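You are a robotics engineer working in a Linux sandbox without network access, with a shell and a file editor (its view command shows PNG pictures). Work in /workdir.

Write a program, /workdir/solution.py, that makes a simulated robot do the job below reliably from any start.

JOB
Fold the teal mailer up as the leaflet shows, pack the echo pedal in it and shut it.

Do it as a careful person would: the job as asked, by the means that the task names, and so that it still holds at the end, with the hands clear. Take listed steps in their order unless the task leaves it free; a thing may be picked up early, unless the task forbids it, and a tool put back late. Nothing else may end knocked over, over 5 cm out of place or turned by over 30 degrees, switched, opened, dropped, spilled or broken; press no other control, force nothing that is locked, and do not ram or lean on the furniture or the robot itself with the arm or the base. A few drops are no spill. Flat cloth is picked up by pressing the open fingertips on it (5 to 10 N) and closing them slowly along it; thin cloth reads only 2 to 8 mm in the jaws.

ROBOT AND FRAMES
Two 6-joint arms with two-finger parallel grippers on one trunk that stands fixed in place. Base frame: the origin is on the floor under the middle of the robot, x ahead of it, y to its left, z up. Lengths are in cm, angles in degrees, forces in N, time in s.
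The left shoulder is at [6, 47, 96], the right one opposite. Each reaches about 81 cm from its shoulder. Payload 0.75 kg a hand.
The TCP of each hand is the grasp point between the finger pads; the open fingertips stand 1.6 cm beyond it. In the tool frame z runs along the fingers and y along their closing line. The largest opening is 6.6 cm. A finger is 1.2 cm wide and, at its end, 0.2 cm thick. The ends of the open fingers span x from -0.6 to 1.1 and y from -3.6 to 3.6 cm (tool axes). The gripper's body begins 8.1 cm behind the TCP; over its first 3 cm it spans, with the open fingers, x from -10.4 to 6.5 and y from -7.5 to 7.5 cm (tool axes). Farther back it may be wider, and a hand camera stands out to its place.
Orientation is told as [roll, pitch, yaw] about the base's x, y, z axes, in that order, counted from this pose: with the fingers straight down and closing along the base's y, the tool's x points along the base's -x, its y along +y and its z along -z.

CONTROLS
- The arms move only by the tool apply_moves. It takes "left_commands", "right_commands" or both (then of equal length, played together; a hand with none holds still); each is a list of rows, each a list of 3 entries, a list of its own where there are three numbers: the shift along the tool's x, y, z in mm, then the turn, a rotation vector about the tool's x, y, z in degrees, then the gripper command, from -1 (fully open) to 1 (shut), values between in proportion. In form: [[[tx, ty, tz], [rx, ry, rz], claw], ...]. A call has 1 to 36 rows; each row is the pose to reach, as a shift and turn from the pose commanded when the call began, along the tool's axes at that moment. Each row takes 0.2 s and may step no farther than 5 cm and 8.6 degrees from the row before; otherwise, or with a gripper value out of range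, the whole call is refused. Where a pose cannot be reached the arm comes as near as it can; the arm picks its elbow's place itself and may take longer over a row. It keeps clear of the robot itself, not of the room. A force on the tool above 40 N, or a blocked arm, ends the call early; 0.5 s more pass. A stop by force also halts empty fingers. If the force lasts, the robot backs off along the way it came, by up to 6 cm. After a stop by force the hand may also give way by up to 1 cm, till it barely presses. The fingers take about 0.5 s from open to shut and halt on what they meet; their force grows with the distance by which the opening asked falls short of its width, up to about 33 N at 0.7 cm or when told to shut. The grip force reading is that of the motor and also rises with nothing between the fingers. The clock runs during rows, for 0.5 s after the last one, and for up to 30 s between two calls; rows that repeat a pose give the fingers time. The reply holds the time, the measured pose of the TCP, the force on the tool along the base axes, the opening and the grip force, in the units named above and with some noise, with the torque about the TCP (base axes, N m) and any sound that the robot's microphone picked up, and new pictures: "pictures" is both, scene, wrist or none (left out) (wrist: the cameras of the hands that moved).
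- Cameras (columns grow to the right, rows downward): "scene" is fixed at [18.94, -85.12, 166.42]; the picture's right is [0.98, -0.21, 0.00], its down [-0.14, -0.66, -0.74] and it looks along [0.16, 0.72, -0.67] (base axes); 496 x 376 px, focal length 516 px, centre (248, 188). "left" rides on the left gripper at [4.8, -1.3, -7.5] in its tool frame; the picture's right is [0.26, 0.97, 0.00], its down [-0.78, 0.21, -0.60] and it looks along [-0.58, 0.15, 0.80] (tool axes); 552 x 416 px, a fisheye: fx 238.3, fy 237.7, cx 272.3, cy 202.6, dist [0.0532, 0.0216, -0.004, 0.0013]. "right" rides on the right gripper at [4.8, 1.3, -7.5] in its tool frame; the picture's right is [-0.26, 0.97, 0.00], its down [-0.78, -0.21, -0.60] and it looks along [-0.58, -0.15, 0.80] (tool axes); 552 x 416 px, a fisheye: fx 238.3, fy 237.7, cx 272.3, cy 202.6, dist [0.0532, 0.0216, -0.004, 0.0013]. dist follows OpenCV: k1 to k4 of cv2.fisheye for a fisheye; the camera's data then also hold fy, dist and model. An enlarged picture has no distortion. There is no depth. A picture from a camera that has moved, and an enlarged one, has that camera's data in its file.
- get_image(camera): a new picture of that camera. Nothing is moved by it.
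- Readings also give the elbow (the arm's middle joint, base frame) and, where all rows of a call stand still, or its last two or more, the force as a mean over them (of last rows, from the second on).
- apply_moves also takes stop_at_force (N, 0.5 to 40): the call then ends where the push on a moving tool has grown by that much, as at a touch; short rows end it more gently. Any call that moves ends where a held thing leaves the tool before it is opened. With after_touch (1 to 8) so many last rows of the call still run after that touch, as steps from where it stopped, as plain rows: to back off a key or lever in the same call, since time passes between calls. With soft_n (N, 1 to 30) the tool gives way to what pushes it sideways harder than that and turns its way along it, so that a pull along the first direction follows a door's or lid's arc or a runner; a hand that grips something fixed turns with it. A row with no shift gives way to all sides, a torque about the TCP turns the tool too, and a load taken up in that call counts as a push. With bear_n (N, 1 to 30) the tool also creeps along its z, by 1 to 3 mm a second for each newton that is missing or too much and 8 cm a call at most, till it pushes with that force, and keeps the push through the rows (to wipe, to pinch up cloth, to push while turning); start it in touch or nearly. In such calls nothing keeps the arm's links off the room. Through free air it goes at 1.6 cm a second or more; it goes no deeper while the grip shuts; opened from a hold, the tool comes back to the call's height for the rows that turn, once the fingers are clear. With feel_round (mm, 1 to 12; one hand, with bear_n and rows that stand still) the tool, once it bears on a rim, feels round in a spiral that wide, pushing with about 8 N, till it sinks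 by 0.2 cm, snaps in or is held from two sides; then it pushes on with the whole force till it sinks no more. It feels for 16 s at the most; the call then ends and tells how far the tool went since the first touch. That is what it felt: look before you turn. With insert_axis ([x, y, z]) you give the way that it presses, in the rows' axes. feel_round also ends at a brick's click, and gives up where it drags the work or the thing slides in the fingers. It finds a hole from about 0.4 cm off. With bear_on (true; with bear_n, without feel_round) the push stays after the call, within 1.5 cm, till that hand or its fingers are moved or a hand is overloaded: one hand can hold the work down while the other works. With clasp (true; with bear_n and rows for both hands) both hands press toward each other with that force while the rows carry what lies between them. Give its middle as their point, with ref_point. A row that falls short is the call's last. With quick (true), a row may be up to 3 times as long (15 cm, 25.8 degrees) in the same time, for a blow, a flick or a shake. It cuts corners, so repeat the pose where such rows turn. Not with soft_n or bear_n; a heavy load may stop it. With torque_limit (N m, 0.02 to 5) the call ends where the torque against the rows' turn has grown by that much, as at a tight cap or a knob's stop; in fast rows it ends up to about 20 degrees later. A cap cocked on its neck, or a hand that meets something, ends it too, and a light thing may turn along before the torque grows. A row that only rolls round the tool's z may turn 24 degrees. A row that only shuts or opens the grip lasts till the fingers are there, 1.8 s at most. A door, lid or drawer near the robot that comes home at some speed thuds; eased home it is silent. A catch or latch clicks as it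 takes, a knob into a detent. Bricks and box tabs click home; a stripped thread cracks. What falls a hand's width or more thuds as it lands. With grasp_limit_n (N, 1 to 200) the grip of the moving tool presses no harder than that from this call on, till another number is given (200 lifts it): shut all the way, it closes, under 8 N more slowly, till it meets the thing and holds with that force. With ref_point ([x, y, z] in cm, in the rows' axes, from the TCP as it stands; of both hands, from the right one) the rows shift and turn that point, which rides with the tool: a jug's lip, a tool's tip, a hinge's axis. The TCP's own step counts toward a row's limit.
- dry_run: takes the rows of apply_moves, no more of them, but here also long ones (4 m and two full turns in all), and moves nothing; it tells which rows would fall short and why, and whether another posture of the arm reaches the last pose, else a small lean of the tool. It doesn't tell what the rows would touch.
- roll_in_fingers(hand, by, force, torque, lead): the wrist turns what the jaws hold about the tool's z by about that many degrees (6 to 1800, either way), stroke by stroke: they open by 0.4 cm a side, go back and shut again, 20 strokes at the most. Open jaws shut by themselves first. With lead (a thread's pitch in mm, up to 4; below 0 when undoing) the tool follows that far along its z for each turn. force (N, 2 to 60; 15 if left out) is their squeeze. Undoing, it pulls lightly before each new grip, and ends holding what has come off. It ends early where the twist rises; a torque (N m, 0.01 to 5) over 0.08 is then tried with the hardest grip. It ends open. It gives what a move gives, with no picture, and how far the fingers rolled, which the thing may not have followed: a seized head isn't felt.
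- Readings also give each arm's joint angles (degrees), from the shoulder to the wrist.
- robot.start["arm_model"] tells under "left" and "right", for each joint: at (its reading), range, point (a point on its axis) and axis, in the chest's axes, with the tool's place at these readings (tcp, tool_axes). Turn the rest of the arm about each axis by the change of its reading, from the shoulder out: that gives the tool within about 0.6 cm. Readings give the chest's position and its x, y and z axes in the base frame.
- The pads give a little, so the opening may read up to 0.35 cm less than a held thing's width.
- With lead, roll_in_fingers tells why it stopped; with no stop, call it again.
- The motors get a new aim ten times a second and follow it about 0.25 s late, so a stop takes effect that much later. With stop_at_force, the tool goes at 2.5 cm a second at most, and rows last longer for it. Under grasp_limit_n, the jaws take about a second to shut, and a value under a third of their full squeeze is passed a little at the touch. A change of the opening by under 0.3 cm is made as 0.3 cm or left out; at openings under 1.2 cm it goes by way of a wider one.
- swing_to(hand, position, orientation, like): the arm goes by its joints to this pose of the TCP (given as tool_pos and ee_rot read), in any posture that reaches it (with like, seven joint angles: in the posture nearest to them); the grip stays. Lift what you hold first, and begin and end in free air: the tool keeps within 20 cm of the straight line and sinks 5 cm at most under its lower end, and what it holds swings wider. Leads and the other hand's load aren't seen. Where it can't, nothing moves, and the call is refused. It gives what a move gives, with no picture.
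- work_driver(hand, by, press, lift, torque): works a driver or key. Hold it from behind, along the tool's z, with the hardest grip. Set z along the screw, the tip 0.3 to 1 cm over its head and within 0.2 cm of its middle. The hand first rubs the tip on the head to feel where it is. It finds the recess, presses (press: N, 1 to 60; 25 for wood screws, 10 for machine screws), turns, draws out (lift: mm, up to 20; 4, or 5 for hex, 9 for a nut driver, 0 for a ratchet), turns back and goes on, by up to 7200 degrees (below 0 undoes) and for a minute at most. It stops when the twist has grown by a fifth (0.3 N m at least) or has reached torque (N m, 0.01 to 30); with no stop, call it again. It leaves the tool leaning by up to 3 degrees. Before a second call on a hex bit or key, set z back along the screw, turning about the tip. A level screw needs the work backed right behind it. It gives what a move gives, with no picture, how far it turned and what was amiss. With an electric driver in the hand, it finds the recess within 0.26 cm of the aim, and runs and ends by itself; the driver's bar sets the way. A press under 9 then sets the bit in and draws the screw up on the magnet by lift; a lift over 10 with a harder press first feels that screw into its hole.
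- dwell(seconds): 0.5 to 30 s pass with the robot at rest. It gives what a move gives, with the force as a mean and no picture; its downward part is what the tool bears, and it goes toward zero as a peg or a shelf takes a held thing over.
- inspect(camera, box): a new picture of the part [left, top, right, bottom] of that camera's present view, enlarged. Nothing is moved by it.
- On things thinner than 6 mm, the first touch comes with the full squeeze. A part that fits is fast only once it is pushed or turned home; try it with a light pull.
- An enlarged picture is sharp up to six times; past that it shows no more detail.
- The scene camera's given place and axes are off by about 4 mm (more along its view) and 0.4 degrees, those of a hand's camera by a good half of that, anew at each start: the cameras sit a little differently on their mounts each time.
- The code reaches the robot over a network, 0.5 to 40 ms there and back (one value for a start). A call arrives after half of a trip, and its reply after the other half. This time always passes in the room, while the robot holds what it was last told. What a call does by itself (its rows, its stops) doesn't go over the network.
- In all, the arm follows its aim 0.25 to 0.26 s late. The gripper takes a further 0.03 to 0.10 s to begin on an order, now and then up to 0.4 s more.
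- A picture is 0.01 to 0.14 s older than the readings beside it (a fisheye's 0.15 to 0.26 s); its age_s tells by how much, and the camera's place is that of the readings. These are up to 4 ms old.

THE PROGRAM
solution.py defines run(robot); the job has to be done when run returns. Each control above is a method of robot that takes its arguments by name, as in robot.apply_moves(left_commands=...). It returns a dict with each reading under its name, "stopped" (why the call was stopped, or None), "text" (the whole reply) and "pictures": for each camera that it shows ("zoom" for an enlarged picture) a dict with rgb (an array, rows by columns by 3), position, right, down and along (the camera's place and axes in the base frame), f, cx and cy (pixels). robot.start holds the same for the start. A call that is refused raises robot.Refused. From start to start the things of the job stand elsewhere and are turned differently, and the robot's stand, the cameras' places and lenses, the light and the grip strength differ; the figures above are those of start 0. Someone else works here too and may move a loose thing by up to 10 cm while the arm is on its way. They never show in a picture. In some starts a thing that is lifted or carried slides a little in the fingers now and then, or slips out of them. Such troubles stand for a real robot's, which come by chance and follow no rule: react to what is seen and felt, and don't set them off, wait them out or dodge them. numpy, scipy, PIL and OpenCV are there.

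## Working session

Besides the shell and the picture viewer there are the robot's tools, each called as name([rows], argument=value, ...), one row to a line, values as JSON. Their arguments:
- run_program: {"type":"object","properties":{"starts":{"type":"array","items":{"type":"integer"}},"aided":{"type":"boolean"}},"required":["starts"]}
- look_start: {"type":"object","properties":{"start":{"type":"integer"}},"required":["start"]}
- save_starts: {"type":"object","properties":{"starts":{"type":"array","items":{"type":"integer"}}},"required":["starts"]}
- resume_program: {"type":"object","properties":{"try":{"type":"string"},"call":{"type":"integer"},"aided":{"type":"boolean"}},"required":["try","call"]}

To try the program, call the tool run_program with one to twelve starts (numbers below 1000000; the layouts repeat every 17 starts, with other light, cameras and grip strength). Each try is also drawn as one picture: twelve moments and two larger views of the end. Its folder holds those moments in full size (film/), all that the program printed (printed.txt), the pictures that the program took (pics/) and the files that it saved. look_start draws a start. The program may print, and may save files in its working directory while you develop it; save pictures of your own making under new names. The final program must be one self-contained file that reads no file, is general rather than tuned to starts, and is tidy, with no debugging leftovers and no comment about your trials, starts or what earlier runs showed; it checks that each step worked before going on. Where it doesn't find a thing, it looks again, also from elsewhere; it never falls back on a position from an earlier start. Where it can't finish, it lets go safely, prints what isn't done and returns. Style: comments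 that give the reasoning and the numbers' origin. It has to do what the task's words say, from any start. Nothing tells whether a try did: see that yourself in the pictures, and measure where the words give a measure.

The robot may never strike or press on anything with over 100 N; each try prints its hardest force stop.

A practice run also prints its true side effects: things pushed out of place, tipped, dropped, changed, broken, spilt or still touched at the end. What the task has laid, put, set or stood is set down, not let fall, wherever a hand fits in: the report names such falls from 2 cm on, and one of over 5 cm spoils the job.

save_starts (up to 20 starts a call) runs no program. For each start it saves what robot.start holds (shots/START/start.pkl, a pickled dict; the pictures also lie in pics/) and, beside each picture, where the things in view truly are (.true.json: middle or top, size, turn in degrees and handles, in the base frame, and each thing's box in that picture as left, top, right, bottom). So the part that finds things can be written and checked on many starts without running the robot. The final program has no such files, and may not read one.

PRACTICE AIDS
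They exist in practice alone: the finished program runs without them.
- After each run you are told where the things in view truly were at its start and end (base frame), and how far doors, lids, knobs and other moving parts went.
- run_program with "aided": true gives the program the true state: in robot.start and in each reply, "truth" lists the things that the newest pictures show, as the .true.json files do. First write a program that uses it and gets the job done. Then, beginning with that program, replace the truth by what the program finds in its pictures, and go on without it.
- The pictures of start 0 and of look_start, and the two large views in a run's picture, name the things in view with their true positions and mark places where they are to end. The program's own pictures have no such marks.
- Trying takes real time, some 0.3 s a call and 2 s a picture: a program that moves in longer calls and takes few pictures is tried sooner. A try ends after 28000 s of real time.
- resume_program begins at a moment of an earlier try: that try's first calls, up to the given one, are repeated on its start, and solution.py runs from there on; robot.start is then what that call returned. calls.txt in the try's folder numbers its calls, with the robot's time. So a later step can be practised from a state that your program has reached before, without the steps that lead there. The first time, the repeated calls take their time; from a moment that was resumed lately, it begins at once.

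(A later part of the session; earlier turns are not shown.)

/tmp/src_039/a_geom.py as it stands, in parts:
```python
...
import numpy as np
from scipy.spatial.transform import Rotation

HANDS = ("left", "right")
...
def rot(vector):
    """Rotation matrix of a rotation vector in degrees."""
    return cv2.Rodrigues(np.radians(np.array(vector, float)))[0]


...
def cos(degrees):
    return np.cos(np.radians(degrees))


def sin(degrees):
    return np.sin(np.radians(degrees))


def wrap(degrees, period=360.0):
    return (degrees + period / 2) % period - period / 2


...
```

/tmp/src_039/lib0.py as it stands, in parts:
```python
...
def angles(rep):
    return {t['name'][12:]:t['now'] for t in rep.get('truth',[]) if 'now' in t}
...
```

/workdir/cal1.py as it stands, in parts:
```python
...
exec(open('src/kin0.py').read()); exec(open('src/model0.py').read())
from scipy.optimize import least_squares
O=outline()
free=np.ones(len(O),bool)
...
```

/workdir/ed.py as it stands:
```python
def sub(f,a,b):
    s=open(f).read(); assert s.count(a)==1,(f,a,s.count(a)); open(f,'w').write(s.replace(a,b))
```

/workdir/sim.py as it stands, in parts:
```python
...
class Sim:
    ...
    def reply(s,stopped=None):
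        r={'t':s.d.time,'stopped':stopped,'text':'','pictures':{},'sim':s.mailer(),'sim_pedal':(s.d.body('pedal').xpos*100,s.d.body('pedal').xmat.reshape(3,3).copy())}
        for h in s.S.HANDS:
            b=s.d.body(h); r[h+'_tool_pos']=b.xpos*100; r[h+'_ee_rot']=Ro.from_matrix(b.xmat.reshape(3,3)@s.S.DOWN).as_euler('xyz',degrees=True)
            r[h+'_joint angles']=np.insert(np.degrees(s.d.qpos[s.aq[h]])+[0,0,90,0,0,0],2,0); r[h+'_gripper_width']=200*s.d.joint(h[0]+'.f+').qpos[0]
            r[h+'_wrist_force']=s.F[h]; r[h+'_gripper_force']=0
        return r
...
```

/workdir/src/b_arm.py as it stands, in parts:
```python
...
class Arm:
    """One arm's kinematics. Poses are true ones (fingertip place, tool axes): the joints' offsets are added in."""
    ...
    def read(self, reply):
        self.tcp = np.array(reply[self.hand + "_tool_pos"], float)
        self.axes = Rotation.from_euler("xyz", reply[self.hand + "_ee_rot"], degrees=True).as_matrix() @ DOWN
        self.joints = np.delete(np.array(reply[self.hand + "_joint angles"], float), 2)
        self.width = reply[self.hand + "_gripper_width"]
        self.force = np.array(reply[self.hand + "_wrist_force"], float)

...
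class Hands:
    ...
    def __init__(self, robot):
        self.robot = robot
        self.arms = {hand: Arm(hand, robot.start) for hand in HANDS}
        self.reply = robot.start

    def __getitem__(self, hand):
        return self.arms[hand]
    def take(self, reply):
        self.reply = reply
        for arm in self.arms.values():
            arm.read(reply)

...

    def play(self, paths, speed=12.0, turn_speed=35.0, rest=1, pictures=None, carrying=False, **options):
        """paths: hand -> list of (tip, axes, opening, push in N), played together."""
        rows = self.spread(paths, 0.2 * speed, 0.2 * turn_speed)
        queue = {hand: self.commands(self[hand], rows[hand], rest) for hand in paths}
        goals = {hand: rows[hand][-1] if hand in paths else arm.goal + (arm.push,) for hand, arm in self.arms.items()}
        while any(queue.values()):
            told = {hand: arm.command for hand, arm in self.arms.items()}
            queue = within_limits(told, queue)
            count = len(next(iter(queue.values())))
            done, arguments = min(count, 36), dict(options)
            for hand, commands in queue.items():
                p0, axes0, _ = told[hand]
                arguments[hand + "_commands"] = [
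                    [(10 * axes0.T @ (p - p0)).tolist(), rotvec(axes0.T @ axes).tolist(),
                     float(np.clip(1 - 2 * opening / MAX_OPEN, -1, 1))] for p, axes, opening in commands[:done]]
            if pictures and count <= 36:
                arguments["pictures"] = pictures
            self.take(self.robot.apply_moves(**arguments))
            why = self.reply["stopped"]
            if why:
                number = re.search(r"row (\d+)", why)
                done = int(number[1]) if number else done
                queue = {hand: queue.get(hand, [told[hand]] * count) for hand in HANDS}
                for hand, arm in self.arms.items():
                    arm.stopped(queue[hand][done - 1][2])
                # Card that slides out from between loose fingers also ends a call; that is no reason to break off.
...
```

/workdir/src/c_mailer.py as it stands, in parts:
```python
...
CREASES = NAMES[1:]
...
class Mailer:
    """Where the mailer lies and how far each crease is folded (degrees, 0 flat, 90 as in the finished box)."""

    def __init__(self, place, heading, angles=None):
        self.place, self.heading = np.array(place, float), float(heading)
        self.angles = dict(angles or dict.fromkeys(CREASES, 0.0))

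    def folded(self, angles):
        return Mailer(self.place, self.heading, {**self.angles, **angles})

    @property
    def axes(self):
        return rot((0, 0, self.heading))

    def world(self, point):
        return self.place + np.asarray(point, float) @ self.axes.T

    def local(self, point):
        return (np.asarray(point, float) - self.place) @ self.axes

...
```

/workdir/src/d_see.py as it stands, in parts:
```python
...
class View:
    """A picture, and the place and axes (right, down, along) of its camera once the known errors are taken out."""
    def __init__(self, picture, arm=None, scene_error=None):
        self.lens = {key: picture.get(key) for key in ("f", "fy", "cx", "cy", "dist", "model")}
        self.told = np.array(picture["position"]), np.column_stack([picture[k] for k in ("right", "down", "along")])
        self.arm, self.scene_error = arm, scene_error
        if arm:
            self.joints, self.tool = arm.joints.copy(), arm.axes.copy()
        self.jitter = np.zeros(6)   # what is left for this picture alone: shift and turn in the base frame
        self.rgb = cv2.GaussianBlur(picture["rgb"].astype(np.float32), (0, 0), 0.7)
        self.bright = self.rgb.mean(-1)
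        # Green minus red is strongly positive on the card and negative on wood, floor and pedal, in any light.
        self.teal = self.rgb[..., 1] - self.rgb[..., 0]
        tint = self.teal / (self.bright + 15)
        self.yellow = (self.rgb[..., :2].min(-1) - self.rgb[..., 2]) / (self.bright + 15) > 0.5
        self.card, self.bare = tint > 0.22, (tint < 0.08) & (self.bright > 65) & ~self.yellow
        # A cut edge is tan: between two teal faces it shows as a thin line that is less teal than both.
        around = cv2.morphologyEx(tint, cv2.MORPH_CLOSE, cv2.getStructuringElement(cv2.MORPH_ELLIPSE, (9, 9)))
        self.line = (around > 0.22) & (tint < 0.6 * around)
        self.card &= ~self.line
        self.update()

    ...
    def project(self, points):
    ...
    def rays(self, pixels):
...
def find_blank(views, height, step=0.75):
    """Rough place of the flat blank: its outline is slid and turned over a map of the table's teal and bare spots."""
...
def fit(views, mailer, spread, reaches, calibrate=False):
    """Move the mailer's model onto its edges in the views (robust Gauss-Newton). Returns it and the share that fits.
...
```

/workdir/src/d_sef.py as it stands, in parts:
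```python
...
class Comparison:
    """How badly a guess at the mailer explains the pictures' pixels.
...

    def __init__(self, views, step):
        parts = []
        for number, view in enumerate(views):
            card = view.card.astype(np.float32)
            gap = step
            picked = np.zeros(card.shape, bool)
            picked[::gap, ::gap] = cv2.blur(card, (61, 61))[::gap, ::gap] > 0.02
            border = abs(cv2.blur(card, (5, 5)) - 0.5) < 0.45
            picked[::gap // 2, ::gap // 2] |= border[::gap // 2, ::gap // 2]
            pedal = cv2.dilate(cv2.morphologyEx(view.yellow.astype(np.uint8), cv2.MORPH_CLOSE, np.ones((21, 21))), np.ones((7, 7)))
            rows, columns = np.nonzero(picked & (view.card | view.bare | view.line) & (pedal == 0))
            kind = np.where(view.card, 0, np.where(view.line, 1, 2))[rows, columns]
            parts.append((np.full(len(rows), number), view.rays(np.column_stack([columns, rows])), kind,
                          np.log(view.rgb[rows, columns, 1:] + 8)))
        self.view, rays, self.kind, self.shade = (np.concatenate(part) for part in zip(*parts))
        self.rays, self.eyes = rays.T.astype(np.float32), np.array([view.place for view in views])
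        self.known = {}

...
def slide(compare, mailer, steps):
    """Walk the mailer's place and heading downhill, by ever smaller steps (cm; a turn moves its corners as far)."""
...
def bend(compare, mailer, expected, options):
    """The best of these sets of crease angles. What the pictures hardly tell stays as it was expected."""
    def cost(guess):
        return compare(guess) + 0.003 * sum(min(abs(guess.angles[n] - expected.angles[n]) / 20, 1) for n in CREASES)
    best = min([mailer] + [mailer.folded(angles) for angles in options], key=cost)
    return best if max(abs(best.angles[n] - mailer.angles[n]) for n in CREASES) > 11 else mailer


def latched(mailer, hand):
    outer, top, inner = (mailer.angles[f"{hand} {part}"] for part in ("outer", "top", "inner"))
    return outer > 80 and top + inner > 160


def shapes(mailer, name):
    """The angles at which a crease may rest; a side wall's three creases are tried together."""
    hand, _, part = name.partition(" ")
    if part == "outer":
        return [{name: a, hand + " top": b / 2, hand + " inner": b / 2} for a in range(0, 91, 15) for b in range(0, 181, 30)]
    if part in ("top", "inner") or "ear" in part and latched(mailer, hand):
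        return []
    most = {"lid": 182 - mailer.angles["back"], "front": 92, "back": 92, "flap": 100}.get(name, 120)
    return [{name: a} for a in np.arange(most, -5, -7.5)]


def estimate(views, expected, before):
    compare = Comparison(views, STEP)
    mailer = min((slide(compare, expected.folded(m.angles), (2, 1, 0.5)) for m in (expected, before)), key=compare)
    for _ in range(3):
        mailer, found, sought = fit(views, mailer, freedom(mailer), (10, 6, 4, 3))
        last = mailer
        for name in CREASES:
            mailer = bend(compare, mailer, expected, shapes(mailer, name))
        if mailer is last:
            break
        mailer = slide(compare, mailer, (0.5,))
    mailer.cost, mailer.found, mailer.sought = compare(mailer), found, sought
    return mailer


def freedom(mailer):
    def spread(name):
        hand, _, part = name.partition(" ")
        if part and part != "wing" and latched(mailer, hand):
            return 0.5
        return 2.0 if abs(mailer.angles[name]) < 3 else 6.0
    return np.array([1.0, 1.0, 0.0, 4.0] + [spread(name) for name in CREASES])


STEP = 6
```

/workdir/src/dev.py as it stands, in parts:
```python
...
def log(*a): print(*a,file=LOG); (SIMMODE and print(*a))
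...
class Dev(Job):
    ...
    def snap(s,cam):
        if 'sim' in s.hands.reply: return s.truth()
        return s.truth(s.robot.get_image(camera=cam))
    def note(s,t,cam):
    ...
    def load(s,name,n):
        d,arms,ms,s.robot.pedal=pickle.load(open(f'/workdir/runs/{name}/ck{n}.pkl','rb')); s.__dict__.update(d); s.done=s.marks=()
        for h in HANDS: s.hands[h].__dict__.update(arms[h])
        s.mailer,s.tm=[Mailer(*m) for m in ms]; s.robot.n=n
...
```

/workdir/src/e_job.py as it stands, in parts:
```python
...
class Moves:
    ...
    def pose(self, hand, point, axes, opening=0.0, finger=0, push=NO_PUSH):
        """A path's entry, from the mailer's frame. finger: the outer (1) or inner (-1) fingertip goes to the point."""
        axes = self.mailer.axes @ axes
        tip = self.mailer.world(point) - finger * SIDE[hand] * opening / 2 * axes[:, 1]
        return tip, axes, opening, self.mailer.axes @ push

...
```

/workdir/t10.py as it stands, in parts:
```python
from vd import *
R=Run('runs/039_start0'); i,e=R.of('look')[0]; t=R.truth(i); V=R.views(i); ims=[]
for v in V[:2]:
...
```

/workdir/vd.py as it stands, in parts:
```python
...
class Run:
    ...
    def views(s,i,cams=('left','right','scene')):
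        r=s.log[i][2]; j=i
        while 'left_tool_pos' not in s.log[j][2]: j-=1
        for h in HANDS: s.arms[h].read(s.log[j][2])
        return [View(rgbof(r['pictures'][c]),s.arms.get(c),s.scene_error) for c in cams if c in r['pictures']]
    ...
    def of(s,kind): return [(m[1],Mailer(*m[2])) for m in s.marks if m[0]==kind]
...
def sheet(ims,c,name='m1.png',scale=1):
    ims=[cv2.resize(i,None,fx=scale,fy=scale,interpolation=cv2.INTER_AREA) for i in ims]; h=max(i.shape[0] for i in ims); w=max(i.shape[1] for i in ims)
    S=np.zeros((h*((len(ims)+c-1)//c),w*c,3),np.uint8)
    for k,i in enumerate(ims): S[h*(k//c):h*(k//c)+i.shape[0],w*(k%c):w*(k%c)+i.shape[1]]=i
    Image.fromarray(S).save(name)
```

View /workdir/m1.png

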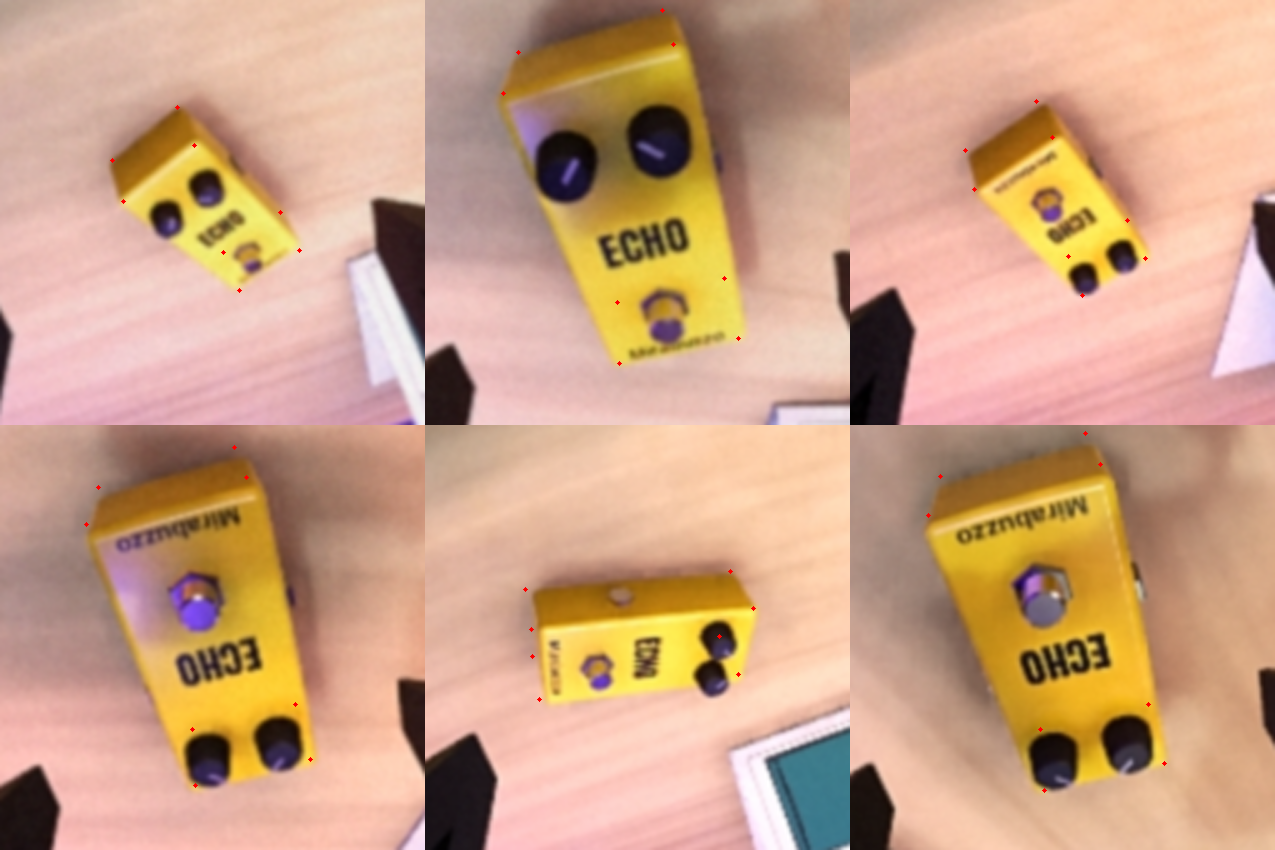

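```bash
cd /workdir && cat > src/d_seg.py <<'E'


PEDAL = np.array([3.8, 9.2, 3.0])   # its yellow body, measured on the pictures (cm); the knobs stand 1.3 cm higher


def yellow_patch(view, height):
    """The largest yellow patch that could be the pedal: its pixels, where it lies, and its cm per pixel."""
    mask = cv2.morphologyEx(view.yellow.astype(np.uint8), cv2.MORPH_OPEN, np.ones((2, 2)))
    _, labels, stats, middles = cv2.connectedComponentsWithStats(cv2.dilate(mask, np.ones((5, 5))))
    best = 6.0, None   # less than 6 square cm of it would not tell where the rest is
    for k, ray in enumerate(view.rays(middles[1:]), 1):
        distance = (height + PEDAL[2] / 2 - view.place[2]) / min(ray[2], -0.01)
        place, scale = view.place + distance * ray, distance / view.lens["f"]
        if 20 < place[0] < 80 and abs(place[1]) < 45 and best[0] < stats[k, cv2.CC_STAT_AREA] * scale ** 2 < 150:
            pixels = np.argwhere((labels == k) & (mask > 0))[:, ::-1]
            if len(pixels) * scale ** 2 > best[0]:
                best = len(pixels) * scale ** 2, (pixels, place, scale)
    return best[1]


def find_pedal(views, height):
    """The pedal's place and heading, or None: its body is fitted round the yellow patches, as they reach out all round."""
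    ways = np.array([cos(np.arange(0, 360, 15)), sin(np.arange(0, 360, 15))])
    body = np.array(list(itertools.product((-0.5, 0.5), np.linspace(-0.5, 0.5, 5), (0, 1)))) * PEDAL
    patches = [(view, *patch) for view in views if (patch := yellow_patch(view, height))]
    if not patches:
        return None
    first = min(patches, key=lambda patch: patch[3])[2]
    reaches = [(view, (pixels @ ways).max(0), scale) for view, pixels, place, scale in patches
               if np.linalg.norm(place - first) < 6]

    def misfit(state):
        points = body @ rot((0, 0, state[2])).T + (*state[:2], height)
        over = np.concatenate([((view.project(points) @ ways).max(0) - reach) * scale for view, reach, scale in reaches])
        # The body may well reach beyond the patch, where something hides it; the patch can't reach beyond the body.
        return np.where(over > 0, 0.4 * np.tanh(over / 0.4), over)
    state = min((least_squares(misfit, (*first[:2], heading), x_scale=(1, 1, 10)) for heading in range(0, 180, 30)),
                key=lambda result: result.cost)
    find_pedal.cost = np.sqrt(np.mean(state.fun ** 2)), len(reaches)
    return np.array([*state.x[:2], height]), state.x[2]
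E
python - <<'E'
from ed import sub
sub('src/a_geom.py',"from scipy.spatial.transform import Rotation","from scipy.optimize import least_squares\nfrom scipy.spatial.transform import Rotation")
E
cat > t17.py <<'E'
from vd import *
for st in (0,3,5,7,8,11,14,16):
    R=Run(f'runs/039_start{st}'); out=[]
    for kind in ('look','pedal'):
      for i,m in R.of(kind):
        t=[x for j in range(i+1) for x in (R.log[j][2].get('truth') or []) if x['name']=='echo pedal'][-1]
        seen=any(x['name']=='echo pedal' for x in R.log[i][2]['truth'])
        V=R.views(i); t0=time.time(); r=find_pedal(V,74.); dt=time.time()-t0
        if r is None: out.append('NONE'+('!' if seen else '')); continue
        e=(r[0]-t['centre']-R.bias)[:2]; a=wrap(r[1]-t['yaw']-R.dh,180)
        out.append(f"{'P' if kind=='pedal' else ''}{np.hypot(*e):.1f}/{a:.0f}/{find_pedal.cost[0]:.2f}n{find_pedal.cost[1]}")
    print(st,' '.join(out),f'{dt:.1f}s')
E
python t17.py
```

```text
0 0.3/3/0.30n3 0.4/4/0.29n2 0.4/3/0.28n2 0.3/3/0.29n2 0.3/4/0.29n2 0.6/4/0.28n2 0.5/-3/0.28n2 0.5/-3/0.29n2 0.5/4/0.24n1 0.6/4/0.27n2 0.5/4/0.27n2 0.2/-1/0.27n2 0.3/-0/0.28n2 0.2/-1/0.26n2 0.4/-1/0.30n3 0.3/0/0.27n2 NONE P0.2/1/0.22n2 P0.1/-0/0.13n1 0.0s
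3 0.1/5/0.29n3 0.1/4/0.27n2 0.1/6/0.28n2 0.1/6/0.28n2 1.0/6/0.29n2 1.0/6/0.29n2 1.0/6/0.29n2 0.3/6/0.30n2 1.0/5/0.24n1 1.0/5/0.24n1 0.2/2/0.31n3 0.2/1/0.30n3 0.1/1/0.30n3 0.2/1/0.30n3 0.4/0/0.31n3 NONE P1.0/1/0.21n2 P0.8/1/0.16n1 0.0s
5 0.4/-8/0.31n2 0.2/-1/0.31n3 1.2/-12/0.29n1 0.7/-3/0.28n1 NONE! 0.3/-2/0.34n3 0.2/-4/0.31n2 0.2/-4/0.30n2 1.0/-7/0.33n2 0.9/22/0.31n2 0.5/-5/0.29n2 0.3/2/0.26n2 0.2/1/0.26n2 0.2/1/0.26n2 0.3/0/0.26n2 0.2/1/0.27n2 NONE P0.4/0/0.24n2 P0.4/0/0.15n1 0.0s
7 2.5/-32/0.28n1 2.7/-34/0.29n1 1.8/9/0.28n1 0.9/9/0.29n1 3.4/79/0.30n1 0.7/-8/0.30n1 1.2/37/0.30n1 1.9/-71/0.31n2 2.3/-82/0.32n2 2.8/33/0.24n1 3.1/48/0.31n1 2.8/28/0.25n1 1.9/-65/0.27n1 1.6/0/0.21n1 2.5/-85/0.29n1 3.0/-89/0.27n1 1.1/1/0.10n1 0.6/-7/0.34n2 8.5/-37/0.29n1 0.9/-1/0.20n1 P1.4/-0/0.22n1 P0.7/0/0.39n1 0.0s
8 0.8/6/0.32n2 0.7/7/0.32n2 1.7/20/0.31n2 2.8/40/0.30n2 0.8/6/0.32n2 0.8/5/0.33n2 0.7/-5/0.29n1 7.6/-38/0.32n1 NONE! 3.7/-57/0.32n1 1.2/23/0.33n2 1.1/22/0.32n2 0.7/11/0.32n2 0.4/-2/0.29n2 1.0/22/0.35n3 NONE P0.6/1/0.31n2 P0.0/-0/0.25n1 0.1s
11 0.3/-10/0.24n1 0.3/-10/0.24n1 8.2/30/0.31n1 NONE! 2.4/-48/0.32n1 0.8/-11/0.32n1 0.4/-3/0.30n1 7.4/45/0.31n1 0.8/-9/0.34n2 0.4/-5/0.34n2 0.1/1/0.31n3 0.2/1/0.31n3 0.1/2/0.32n3 0.1/1/0.31n3 0.2/1/0.29n3 NONE P0.5/-3/0.29n2 P2.8/67/0.32n1 0.1s
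14 0.6/-4/0.29n2 0.7/-3/0.27n2 0.7/-3/0.30n2 0.7/-3/0.30n2 0.9/-5/0.33n3 0.8/4/0.34n2 0.8/-2/0.33n2 0.8/-2/0.28n2 0.9/-3/0.28n2 0.8/-3/0.29n2 0.3/0/0.30n3 0.3/0/0.30n3 0.2/0/0.31n3 0.2/1/0.31n3 0.3/-0/0.31n3 0.2/0/0.30n3 NONE P0.6/0/0.21n2 P0.3/0/0.17n1 0.0s
16 0.3/2/0.23n3 0.2/2/0.23n3 0.8/-1/0.25n2 0.1s
```

```bash
cd /workdir && cat > t16.py <<'E'
from vd import *
ims=[]
for st in (3,7,8,11):
    R=Run(f'runs/039_start{st}'); P=R.of('pedal'); i0,i1=P[0][0],P[1][0]; i2=R.of('look')[2][0]
    for i,v in [(i0,R.views(i0,('right',))[0]),(i1,R.views(i1)[0]),(i2,R.views(i2,('scene',))[0])]:
        t=[x for j in range(i+1) for x in (R.log[j][2].get('truth') or []) if x['name']=='echo pedal'][-1]
        c=np.array(t['centre'])+R.bias; p=v.project(c); w=90 if v.arm else 30; x,y=np.clip(p-w,0,None).astype(int); s=200/(2*w)
        im=cv2.resize(v.rgb.astype(np.uint8)[y:y+2*w,x:x+2*w],(200,200),interpolation=cv2.INTER_CUBIC)
        C=np.array([[a*1.9,b*4.6,z] for a in(-1,1) for b in(-1,1) for z in (0,3.0)])@rot((0,0,t['yaw']+R.dh)).T+[c[0],c[1],74]
        for q in v.project(C): cv2.circle(im,tuple(((q-[x,y]+.5)*s).astype(int).tolist()),2,(255,0,0),-1)
        y_=(v.rgb[...,:2].min(-1)-v.rgb[...,2])/(v.bright+15)
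        k=np.where(y_[...,None]>.5,(255,255,0),np.where(y_[...,None]>.35,(200,100,0),np.where(y_[...,None]>.25,(100,0,0),(0,0,0)))).astype(np.uint8)
        ims+=[im,cv2.resize(k[y:y+2*w,x:x+2*w],(200,200))]
sheet(ims,6,'m1.png')
E
python t16.py
```

```text
(no output)
```

View /workdir/m1.png

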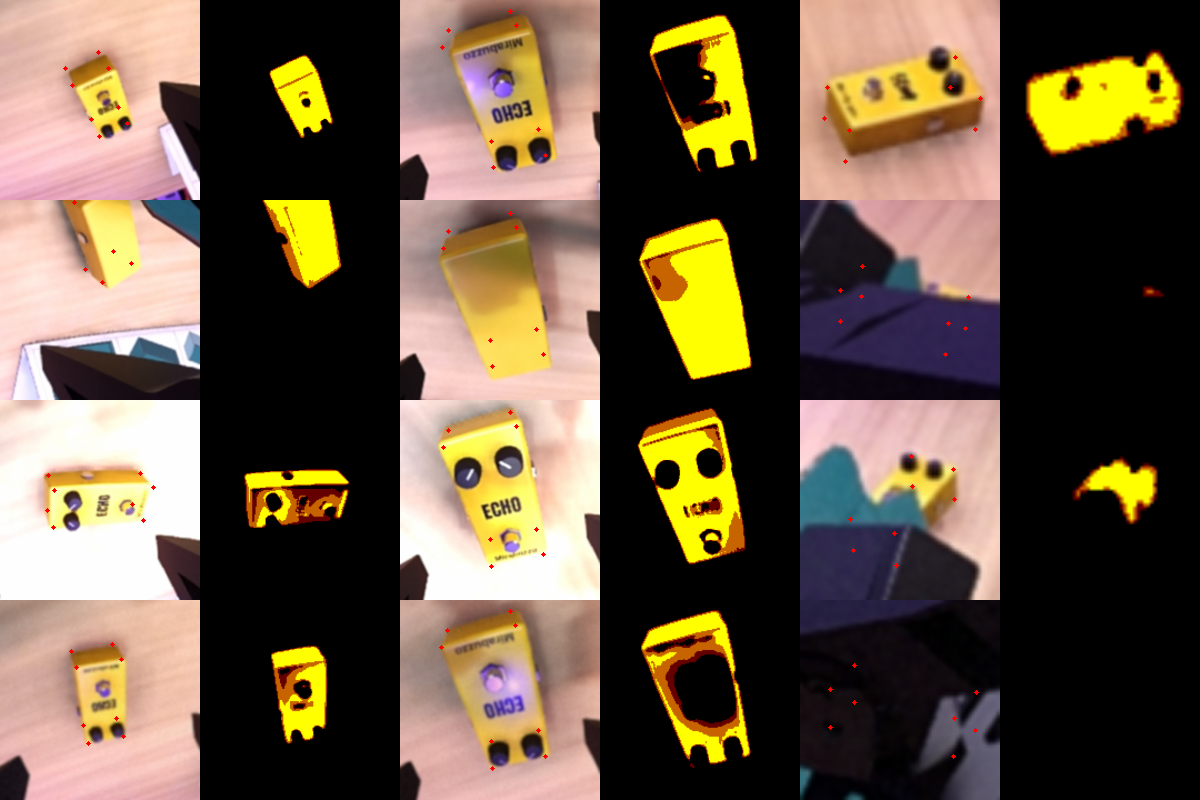

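```bash
cd /workdir && cat > t18.py <<'E'
from vd import *
for st in range(17):
    S=pickle.load(open(f'shots/{st}/start.pkl','rb')); out=[]
    for c,p in S['pictures'].items():
        rgb=cv2.GaussianBlur(p['rgb'].astype(np.float32),(0,0),.7); b=rgb.mean(-1); y=(rgb[...,:2].min(-1)-rgb[...,2])/(b+15)
        v=View(p,Arm(c,S) if c!='scene' else None,np.zeros(6))
        yy,xx=np.nonzero(b>30); r=v.rays(np.column_stack([xx,yy])); d=(75.5-v.place[2])/np.minimum(r[:,2],-.01); P=v.place+d[:,None]*r
        on=(P[:,0]>22)&(P[:,0]<80)&(abs(P[:,1])<45)
        import json
        T=[t for t in (lambda j:j if isinstance(j,list) else j['things'])(json.load(open(glob.glob(f'shots/{st}/pics/*scene.true.json')[0]))) if t['name']=='echo pedal']
        if T: on&=np.hypot(*(P[:,:2]-T[0]['centre'][:2]).T)>9
        z=y[yy,xx][on]; z=z[v.bare[yy,xx][on]|(z>.3)]
        if len(z): out.append(f"{c[0]} {np.median(z):.2f} {np.percentile(z,99):.2f} {np.percentile(z,99.95):.2f}")
    print(st,' | '.join(out))
E
python t18.py
```

```text
0 s 0.10 0.19 0.19 | r 0.14 0.45 0.81 | l 0.11 0.18 0.44
1 s 0.09 0.19 0.22 | r 0.21 0.25 0.26 | l 0.12 0.18 0.63
2 s -0.03 0.13 0.14 | r 0.11 0.18 0.20 | l 0.10 0.15 0.16
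3 s 0.06 0.19 0.20 | r 0.07 0.17 0.18 | l 0.11 0.17 0.18
4 s 0.12 0.19 0.20 | r 0.17 0.20 0.22 | l 0.13 0.20 0.21
5 s 0.05 0.16 0.17 | r 0.14 0.19 0.20 | l 0.11 0.16 0.17
6 s 0.02 0.11 0.12 | r 0.08 0.15 0.17 | l 0.08 0.13 0.14
7 s 0.01 0.11 0.14 | r 0.02 0.10 0.11 | l 0.07 0.11 0.12
8 s 0.01 0.13 0.14 | r 0.02 0.12 0.13 | l 0.10 0.16 0.17
9 s 0.09 0.15 0.16 | r 0.07 0.12 0.31 | l 0.06 0.11 0.12
10 s 0.07 0.13 0.14 | r 0.08 0.15 0.16 | l 0.10 0.15 0.16
11 s 0.04 0.16 0.18 | r 0.09 0.15 0.17 | l 0.07 0.12 0.13
12 s 0.10 0.16 0.22 | r 0.10 0.18 0.20 | l 0.17 0.23 0.24
13 s 0.03 0.17 0.18 | r 0.09 0.15 0.16 | l 0.10 0.15 0.37
14 s 0.13 0.20 0.21 | r 0.16 0.22 0.23 | l 0.14 0.19 0.20
15 s 0.06 0.12 0.13 | r 0.05 0.11 0.12 | l 0.04 0.08 0.09
16 s 0.17 0.24 0.27 | r 0.14 0.20 0.21 | l 0.14 0.18 0.26
```

```bash
cd /workdir && cat > src/d_seg.py <<'E'


PEDAL = np.array([3.8, 9.2, 3.0])   # its yellow body, measured on the pictures (cm); the knobs stand 1.3 cm higher


def yellow_pixels(view, height):
    """The yellow pixels over the table, where their rays meet the pedal's middle height, and each one's size there (cm)."""
    pixels = np.argwhere(cv2.morphologyEx(view.yellow.astype(np.uint8), cv2.MORPH_OPEN, np.ones((3, 3))))[:, ::-1]
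    rays = view.rays(pixels)
    distance = (height + PEDAL[2] / 2 - view.place[2]) / np.minimum(rays[:, 2], -0.01)
    places = view.place + distance[:, None] * rays
    keep = (abs(places[:, :2] - (50, 0)) < (30, 45)).all(1) & (rays[:, 2] < -0.35)
    return pixels[keep], places[keep], distance[keep] / view.lens["f"]


def find_pedal(views, height):
    """The pedal's place and heading, or None: its body is fitted round the yellow pixels, as far as they reach all round."""
    ways = np.array([cos(np.arange(0, 360, 15)), sin(np.arange(0, 360, 15))])
    body = np.array(list(itertools.product((-0.5, 0.5), np.linspace(-0.5, 0.5, 5), (0, 1)))) * PEDAL
    seen = [yellow_pixels(view, height) for view in views]
    places = np.vstack([places for _, places, _ in seen])
    if not len(places):
        return None
    middle, reaches = np.median(places, 0), []
    for view, (pixels, places, size) in zip(views, seen):
        near = np.linalg.norm(places - middle, axis=1) < 10
        if (size[near] ** 2).sum() > 8:   # a smaller patch (square cm) tells too little of where the rest is
            reaches.append((view, (pixels[near] @ ways).max(0), size[near].mean()))

    def misfit(state):
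        points = body @ rot((0, 0, state[2])).T + (*state[:2], height)
        over = np.concatenate([((view.project(points) @ ways).max(0) - reach) * size for view, reach, size in reaches])
        # The body may well reach beyond the yellow, where something hides it; the yellow can't reach beyond the body.
        return np.where(over > 0, 0.5 * np.tanh(over / 0.5), over)
    if not reaches:
        return None
    best = min((least_squares(misfit, (*middle[:2], heading), x_scale=(1, 1, 10)) for heading in range(0, 180, 30)),
               key=lambda result: result.cost)
    find_pedal.cost = np.sqrt(np.mean(best.fun ** 2)), len(reaches), np.median(best.fun)
    return np.array([*best.x[:2], height]), best.x[2]
E
sed -i 's|/ (self.bright + 15) > 0.5$|/ (self.bright + 15) > 0.36|' src/d_see.py
python - <<'E'
from ed import sub
sub('t17.py',"""e=(r[0]-t['centre']-R.bias)[:2]""","""m0=Mailer(*pickle.load(open(R.cks[min(R.cks)],'rb'))[2][1]); e=(r[0]-m0.place-rot((0,0,R.dh))@(t['centre']-m0.place)-R.bias)[:2]""")
sub('t17.py',"""n{find_pedal.cost[1]}""","""n{find_pedal.cost[1]}{'m%.2f'%find_pedal.cost[2] if kind=='pedal' else ''}""")
E
python t17.py
```

```text
0 0.1/1/0.33n3 0.2/-0/0.29n2 0.2/-1/0.30n2 0.2/-1/0.29n2 0.2/-0/0.29n2 0.2/-0/0.26n2 0.1/-0/0.27n2 0.1/0/0.30n2 0.3/0/0.16n1 0.3/1/0.29n2 0.2/0/0.23n2 0.0/-2/0.29n2 0.1/-3/0.30n2 0.1/-1/0.27n2 0.2/-1/0.34n3 0.1/-1/0.29n2 NONE P0.1/1/0.17n2m0.09 P0.1/-0/0.17n1m-0.10 0.1s
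3 0.2/-2/0.33n3 0.2/-2/0.26n2 0.3/-2/0.29n2 0.2/-2/0.29n2 0.3/3/0.31n2 0.4/4/0.31n2 0.3/4/0.31n2 0.4/-0/0.31n2 0.4/-1/0.16n1 0.4/-1/0.16n1 0.1/1/0.34n3 0.2/1/0.32n3 0.2/1/0.34n3 0.2/1/0.35n3 0.1/-0/0.31n3 NONE P0.3/-0/0.16n2m0.09 P0.4/1/0.17n1m-0.10 0.1s
5 0.5/-1/0.33n2 0.3/3/0.34n3 0.5/-0/0.24n1 0.3/-3/0.24n1 NONE! 0.4/2/0.38n3 0.4/6/0.32n2 0.4/5/0.31n2 0.5/-9/0.34n2 0.7/-9/0.32n2 0.0/1/0.30n2 0.1/1/0.30n2 0.1/-0/0.31n2 0.1/1/0.30n2 0.2/-1/0.31n2 0.2/0/0.32n2 NONE P0.1/2/0.23n2m0.16 P0.2/0/0.17n1m-0.05 0.1s
7 3.3/-65/0.36n1 0.9/-18/0.36n1 6.5/29/0.36n1 7.6/30/0.37n1 0.2/-3/0.33n2 0.3/2/0.39n2 2.4/33/0.35n1 1.9/-73/0.42n2 2.4/-82/0.43n2 3.1/33/0.11n1 3.0/27/0.28n1 2.6/39/0.17n1 1.9/-68/0.30n1 1.1/-2/0.20n1 2.5/-83/0.37n1 3.0/-86/0.35n1 0.9/1/0.18n1 0.5/-3/0.45n2 0.8/-2/0.25n1 0.6/-2/0.25n1 P1.3/0/0.27n1m-0.07 P0.6/0/0.44n1m-0.47 0.1s
8 0.3/2/0.31n2 0.2/3/0.31n2 2.6/42/0.42n2 3.0/60/0.40n2 0.4/3/0.31n2 0.3/3/0.33n2 0.4/-1/0.33n1 0.9/-37/0.34n1 5.1/34/0.38n1 0.6/3/0.42n2 0.1/-2/0.29n2 0.1/-3/0.29n2 0.3/-1/0.26n2 0.2/-3/0.36n3 0.2/-1/0.35n3 NONE P0.2/0/0.30n2m0.19 P0.2/-1/0.16n1m0.03 0.1s
11 0.4/-5/0.22n1 0.4/-5/0.22n1 0.9/-3/0.35n1 NONE! 0.1/-3/0.43n3 0.1/-3/0.38n2 0.1/-3/0.38n2 0.5/6/0.37n1 0.3/-4/0.39n2 0.3/-3/0.39n2 0.2/0/0.37n3 0.1/0/0.37n3 0.2/0/0.37n3 0.1/1/0.37n3 0.2/1/0.34n3 NONE P0.1/-3/0.29n2m0.15 P0.2/0/0.17n1m-0.00 0.1s
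14 0.3/3/0.33n2 0.1/2/0.30n2 0.1/2/0.33n2 0.1/2/0.32n2 0.1/2/0.36n3 0.1/1/0.35n3 0.1/3/0.33n2 0.2/3/0.30n2 0.3/3/0.30n2 0.2/3/0.31n2 0.1/-0/0.31n3 0.1/-0/0.31n3 0.1/-0/0.31n3 0.1/0/0.33n3 0.2/-0/0.31n3 0.2/0/0.30n3 NONE P0.2/1/0.26n2m0.05 P0.2/0/0.16n1m-0.03 0.1s
16 0.1/1/0.20n3 0.0/1/0.21n3 0.8/0/0.18n2 0.1s
```

```bash
cd /workdir && grep -h "heard" runs/039_*/notes.txt | awk '{$2="";print}' | sort | uniq -c; grep -h "table\|shift\|^cal\|grasp" runs/039_start{0,3,5,8,11,14}/notes.txt | head -60; cat t12.py; python - <<'E'
from vd import *
R=Run('runs/039_start0')
for n,a,r in R.log:
    if r.get('heard'): print(repr(r['heard']), [l for l in r['text'].split('\n') if 'click' in l]); 
print([ (n,list(r.keys())) for n,a,r in R.log if n=='get_image'][0])
E
```

```text
     14 heard  click, click
cal 3890 3932 [0.16 0.03 0.  ] -0.1796202447978832
table left 0.2071657491110983
table left 0.203193966781555
grasp 0.94 (15, 0, -90)
shift -0.06301843315706268
cal 4114 4174 [0.13 0.29 0.  ] 0.5764990302687458
table left 0.18140673022459453
table left 0.1610531755721638
grasp 0.94 (15, 0, -90)
shift -0.1062468522951141
cal 4040 4106 [-0.21  0.12 -0.  ] 0.07696755361146757
table left 0.120502039631873
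table left 0.12310733581806232
table left 0.1264209808491188
grasp 0.94 (15, 0, -90)
shift -0.19622735041028516
cal 1838 1928 [-0.51 -0.18 -0.  ] -0.29199344143948025
table left 0.2550698346680491
table left 0.2523161597764698
grasp 0.94 (15, 0, -90)
shift -0.17745551462792708
cal 3474 3521 [ 0.41 -0.   -0.  ] -0.023451935084310094
table left 0.13016556521898792
table left 0.1311492790964479
grasp 0.94 (15, 0, -90)
shift -0.1435245477420546
cal 3676 3741 [ 0.28 -0.1  -0.  ] 0.4362726914581678
table left 0.054593084772648126
table left 0.015718522127883716
grasp 0.94 (15, 0, -90)
shift -0.15657824075074966
# recalibrate offline
from vd import *
for st in sys.argv[1:]:
    R=Run(f'runs/039_start{st}'); old={h:(R.arms[h].offset.copy(),R.arms[h].mount.copy()) for h in HANDS}
    for h in HANDS: R.arms[h].offset,R.arms[h].mount=np.zeros(6),np.zeros(6)
    R.scene_error=np.zeros(6); V=[v for i in range(3,10) for v in R.views(i)]; t0=time.time()
    m=find_blank(V[:3],74.); m,a,b=fit(V,m,np.r_[2,2,.001,5,np.zeros(16)],(40,30,20,12,8,5,4,4),True)
    t=true_mailer(R.log[3][2]['truth']); print(st,f'{time.time()-t0:.1f}s',R.bias[:2],'->',(m.place-t.place)[:2],round(m.heading-t.heading,2),int(a.sum()),(a/b).min().round(2),*[f"{h[0]}{R.arms[h].offset-old[h][0]}" for h in HANDS])
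    pickle.dump(({h:(R.arms[h].offset,R.arms[h].mount) for h in HANDS},R.scene_error,m.place-t.place,m.heading-t.heading),open(R.d+'/recal.pkl','wb'))
'click, click' ['heard: click, click']
'click, click' ['heard: click, click']
('get_image', ['stopped', 'text', 'taken', 'truth', 'pictures'])
```

```bash
cd /workdir && cat > t19.py <<'E'
from vd import *
for st in (0,3,5,7,8,11,14,16):
    R=Run(f'runs/039_start{st}'); res=[]
    for sz,z0 in ((.001,74.),(3.,76.5),(3.,71.)):
        for h in HANDS: R.arms[h].offset,R.arms[h].mount=np.zeros(6),np.zeros(6)
        R.scene_error=np.zeros(6); V=[v for i in range(3,10) for v in R.views(i)]
        m=find_blank(V[:3],z0); m,a,b=fit(V,m,np.r_[2,2,sz,5,np.zeros(16)],(40,30,20,12,8,5,4,4),True)
        P=[]
        for i in range(10,len(R.log),7):
            r=R.log[i][2]
            if 'left_tool_pos' not in r: continue
            for h in HANDS:
                R.arms[h].read(r); p=m.local(R.arms[h].pose()[0])
                P.append(p)
        res.append((m.place[2],np.array(P),(a/b).min()))
    low=res[0][1][:,2]<6
    print(st,*[f"z{z:.2f} q{q:.2f} mean{(P-res[0][1])[low].mean(0)} max{abs(P-res[0][1])[low].max(0)}" for z,P,q in res[1:]])
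E
python t19.py
```

```text
0 z73.76 q0.79 mean[-0.03  0.01  0.08] max[0.07 0.08 0.12] z73.75 q0.79 mean[-0.04  0.01  0.08] max[0.07 0.09 0.13]
3 z73.82 q0.79 mean[-0.03 -0.01  0.06] max[0.08 0.07 0.08] z73.82 q0.79 mean[-0.03 -0.01  0.06] max[0.08 0.07 0.08]
5 z73.65 q0.81 mean[-0.04 -0.03  0.11] max[0.13 0.11 0.19] z73.64 q0.81 mean[-0.04 -0.03  0.11] max[0.13 0.11 0.19]
7 z73.86 q0.89 mean[-0.02  0.01  0.05] max[0.05 0.04 0.08] z73.86 q0.89 mean[-0.02  0.01  0.05] max[0.05 0.05 0.08]
8 z73.77 q0.78 mean[-0.03  0.02  0.07] max[0.06 0.09 0.09] z73.76 q0.78 mean[-0.02  0.02  0.07] max[0.06 0.09 0.09]
11 z73.56 q0.78 mean[-0.05  0.05  0.14] max[0.15 0.18 0.19] z73.55 q0.78 mean[-0.05  0.05  0.14] max[0.15 0.18 0.19]
14 z73.56 q0.82 mean[-0.06 -0.03  0.14] max[0.19 0.16 0.19] z73.56 q0.82 mean[-0.06 -0.03  0.14] max[0.19 0.17 0.19]
16 z73.68 q0.79 mean[-0.03 -0.06  0.09] max[0.07 0.1  0.12] z73.68 q0.79 mean[-0.03 -0.07  0.09] max[0.07 0.1  0.12]
```

```bash
cd /workdir && cp -r src /tmp/src_039b && python - <<'E'
from ed import sub
import re
# ---- hands: keep sounds
sub('src/b_arm.py',"""        self.reply = robot.start

""","""        self.reply, self.clicks = robot.start, 0

""")
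sub('src/b_arm.py',"""        self.reply = reply
        for arm""","""        self.reply = reply
        self.clicks += (reply.get("heard") or "").count("click")
        for arm""")
sub('src/b_arm.py',"rest=1, pictures=None, carrying=False, **options):","rest=1, carrying=False):")
sub('src/b_arm.py',"done, arguments = min(count, 36), dict(options)","done, arguments = min(count, 36), {}")
sub('src/b_arm.py',"""            if pictures and count <= 36:
                arguments["pictures"] = pictures
""","")
# ---- mailer
sub('src/c_mailer.py',"""    @property
    def axes(self):""","""    def rolled(self, hand):
        \"\"\"Whether that side wall stands upright with its inner wall turned down.\"\"\"
        outer, top, inner = (self.angles[f"{hand} {part}"] for part in ("outer", "top", "inner"))
        return outer > 80 and top + inner > 160

    @property
    def axes(self):""")
s=open('src/d_sef.py').read()
s=s[:s.index('def latched(')]+s[s.index('def shapes('):s.index('def estimate(')]+'''def freedom(mailer):
    """How far place, height, heading and each crease may be from a fair guess (cm and degrees)."""
    def spread(name):
        hand, _, part = name.partition(" ")
        if part and part != "wing" and mailer.rolled(hand):
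            return 0.5
        return 2.0 if abs(mailer.angles[name]) < 3 else 6.0
    return np.array([1.0, 1.0, 0.0, 4.0] + [spread(name) for name in CREASES])


def estimate(views, expected, before):
    """The mailer as the views show it after a step that may or may not have worked, and the share of its edges that fit."""
    compare = Comparison(views)
    mailer = min((slide(compare, expected.folded(m.angles), (2, 1, 0.5)) for m in (expected, before)), key=compare)
    for _ in range(3):
        mailer, shares = fit(views, mailer, freedom(mailer), (10, 6, 4, 3))
        last = mailer
        for name in CREASES:
            mailer = bend(compare, mailer, expected, shapes(mailer, name))
        if mailer is last:
            break
        mailer = slide(compare, mailer, (0.5,))
    return mailer, shares
'''
s=s.replace("latched(mailer, hand)","mailer.rolled(hand)").replace("def __init__(self, views, step):","def __init__(self, views, gap=6):").replace("            gap = step\n","")
open('src/d_sef.py','w').write(s)
E
cat t14.py; cat t7.py
```

```text
from vd import *
rng=np.random.default_rng(1)
for st in sys.argv[1:]:
    R=Run(f'runs/039_start{st}')
    for i,e in R.of('confirm'):
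        t=R.truth(i); V=R.views(i); out=[]
        for r in (0,1,2,5):
            a=rng.uniform(0,360); p=Mailer(t.place+(r*cos(a),r*sin(a),0),t.heading,t.angles)
            for v in V: v.jitter[:]=0; v.update()
            m,f,s=fit(V,p,freedom(p),(8,5,3)); out.append(f"{r}: d{np.linalg.norm(m.place-p.place):.2f} h{m.heading-p.heading:.1f} q{f.sum()/s.sum():.2f}"+(f" {f.astype(int)}" if r==0 else ''))
        print(st,i,' | '.join(out))
from vd import *
def diff(m,t,tol=4):
    d=t.local(m.place)
    return f"d[{d[0]:.2f} {d[1]:.2f} {m.heading-t.heading:.1f}] "+' '.join(f"{short(n)}{m.angles[n]:.0f}/{t.angles[n]:.0f}{'' if n in t.seen else '?'}" for n in CREASES if abs(m.angles[n]-t.angles[n])>tol)
if __name__=='__main__':
  for st in sys.argv[1:]:
    R=Run(f'runs/039_start{st}'); before=None
    for i,e in R.of('look'):
        t=R.truth(i); V=R.views(i); t0=time.time()
        m=estimate(V,e,before or e); before=t
        if ']' in diff(m,t,6)[-2:] and np.linalg.norm(m.place-t.place)<.25 and abs(m.heading-t.heading)<.7 and (m.found[:2].sum()/m.sought[:2].sum())>.6: continue
        print(st,i,f'{time.time()-t0:.1f}s {(m.found/m.sought).round(2)}',diff(m,t,6),flush=True)
```

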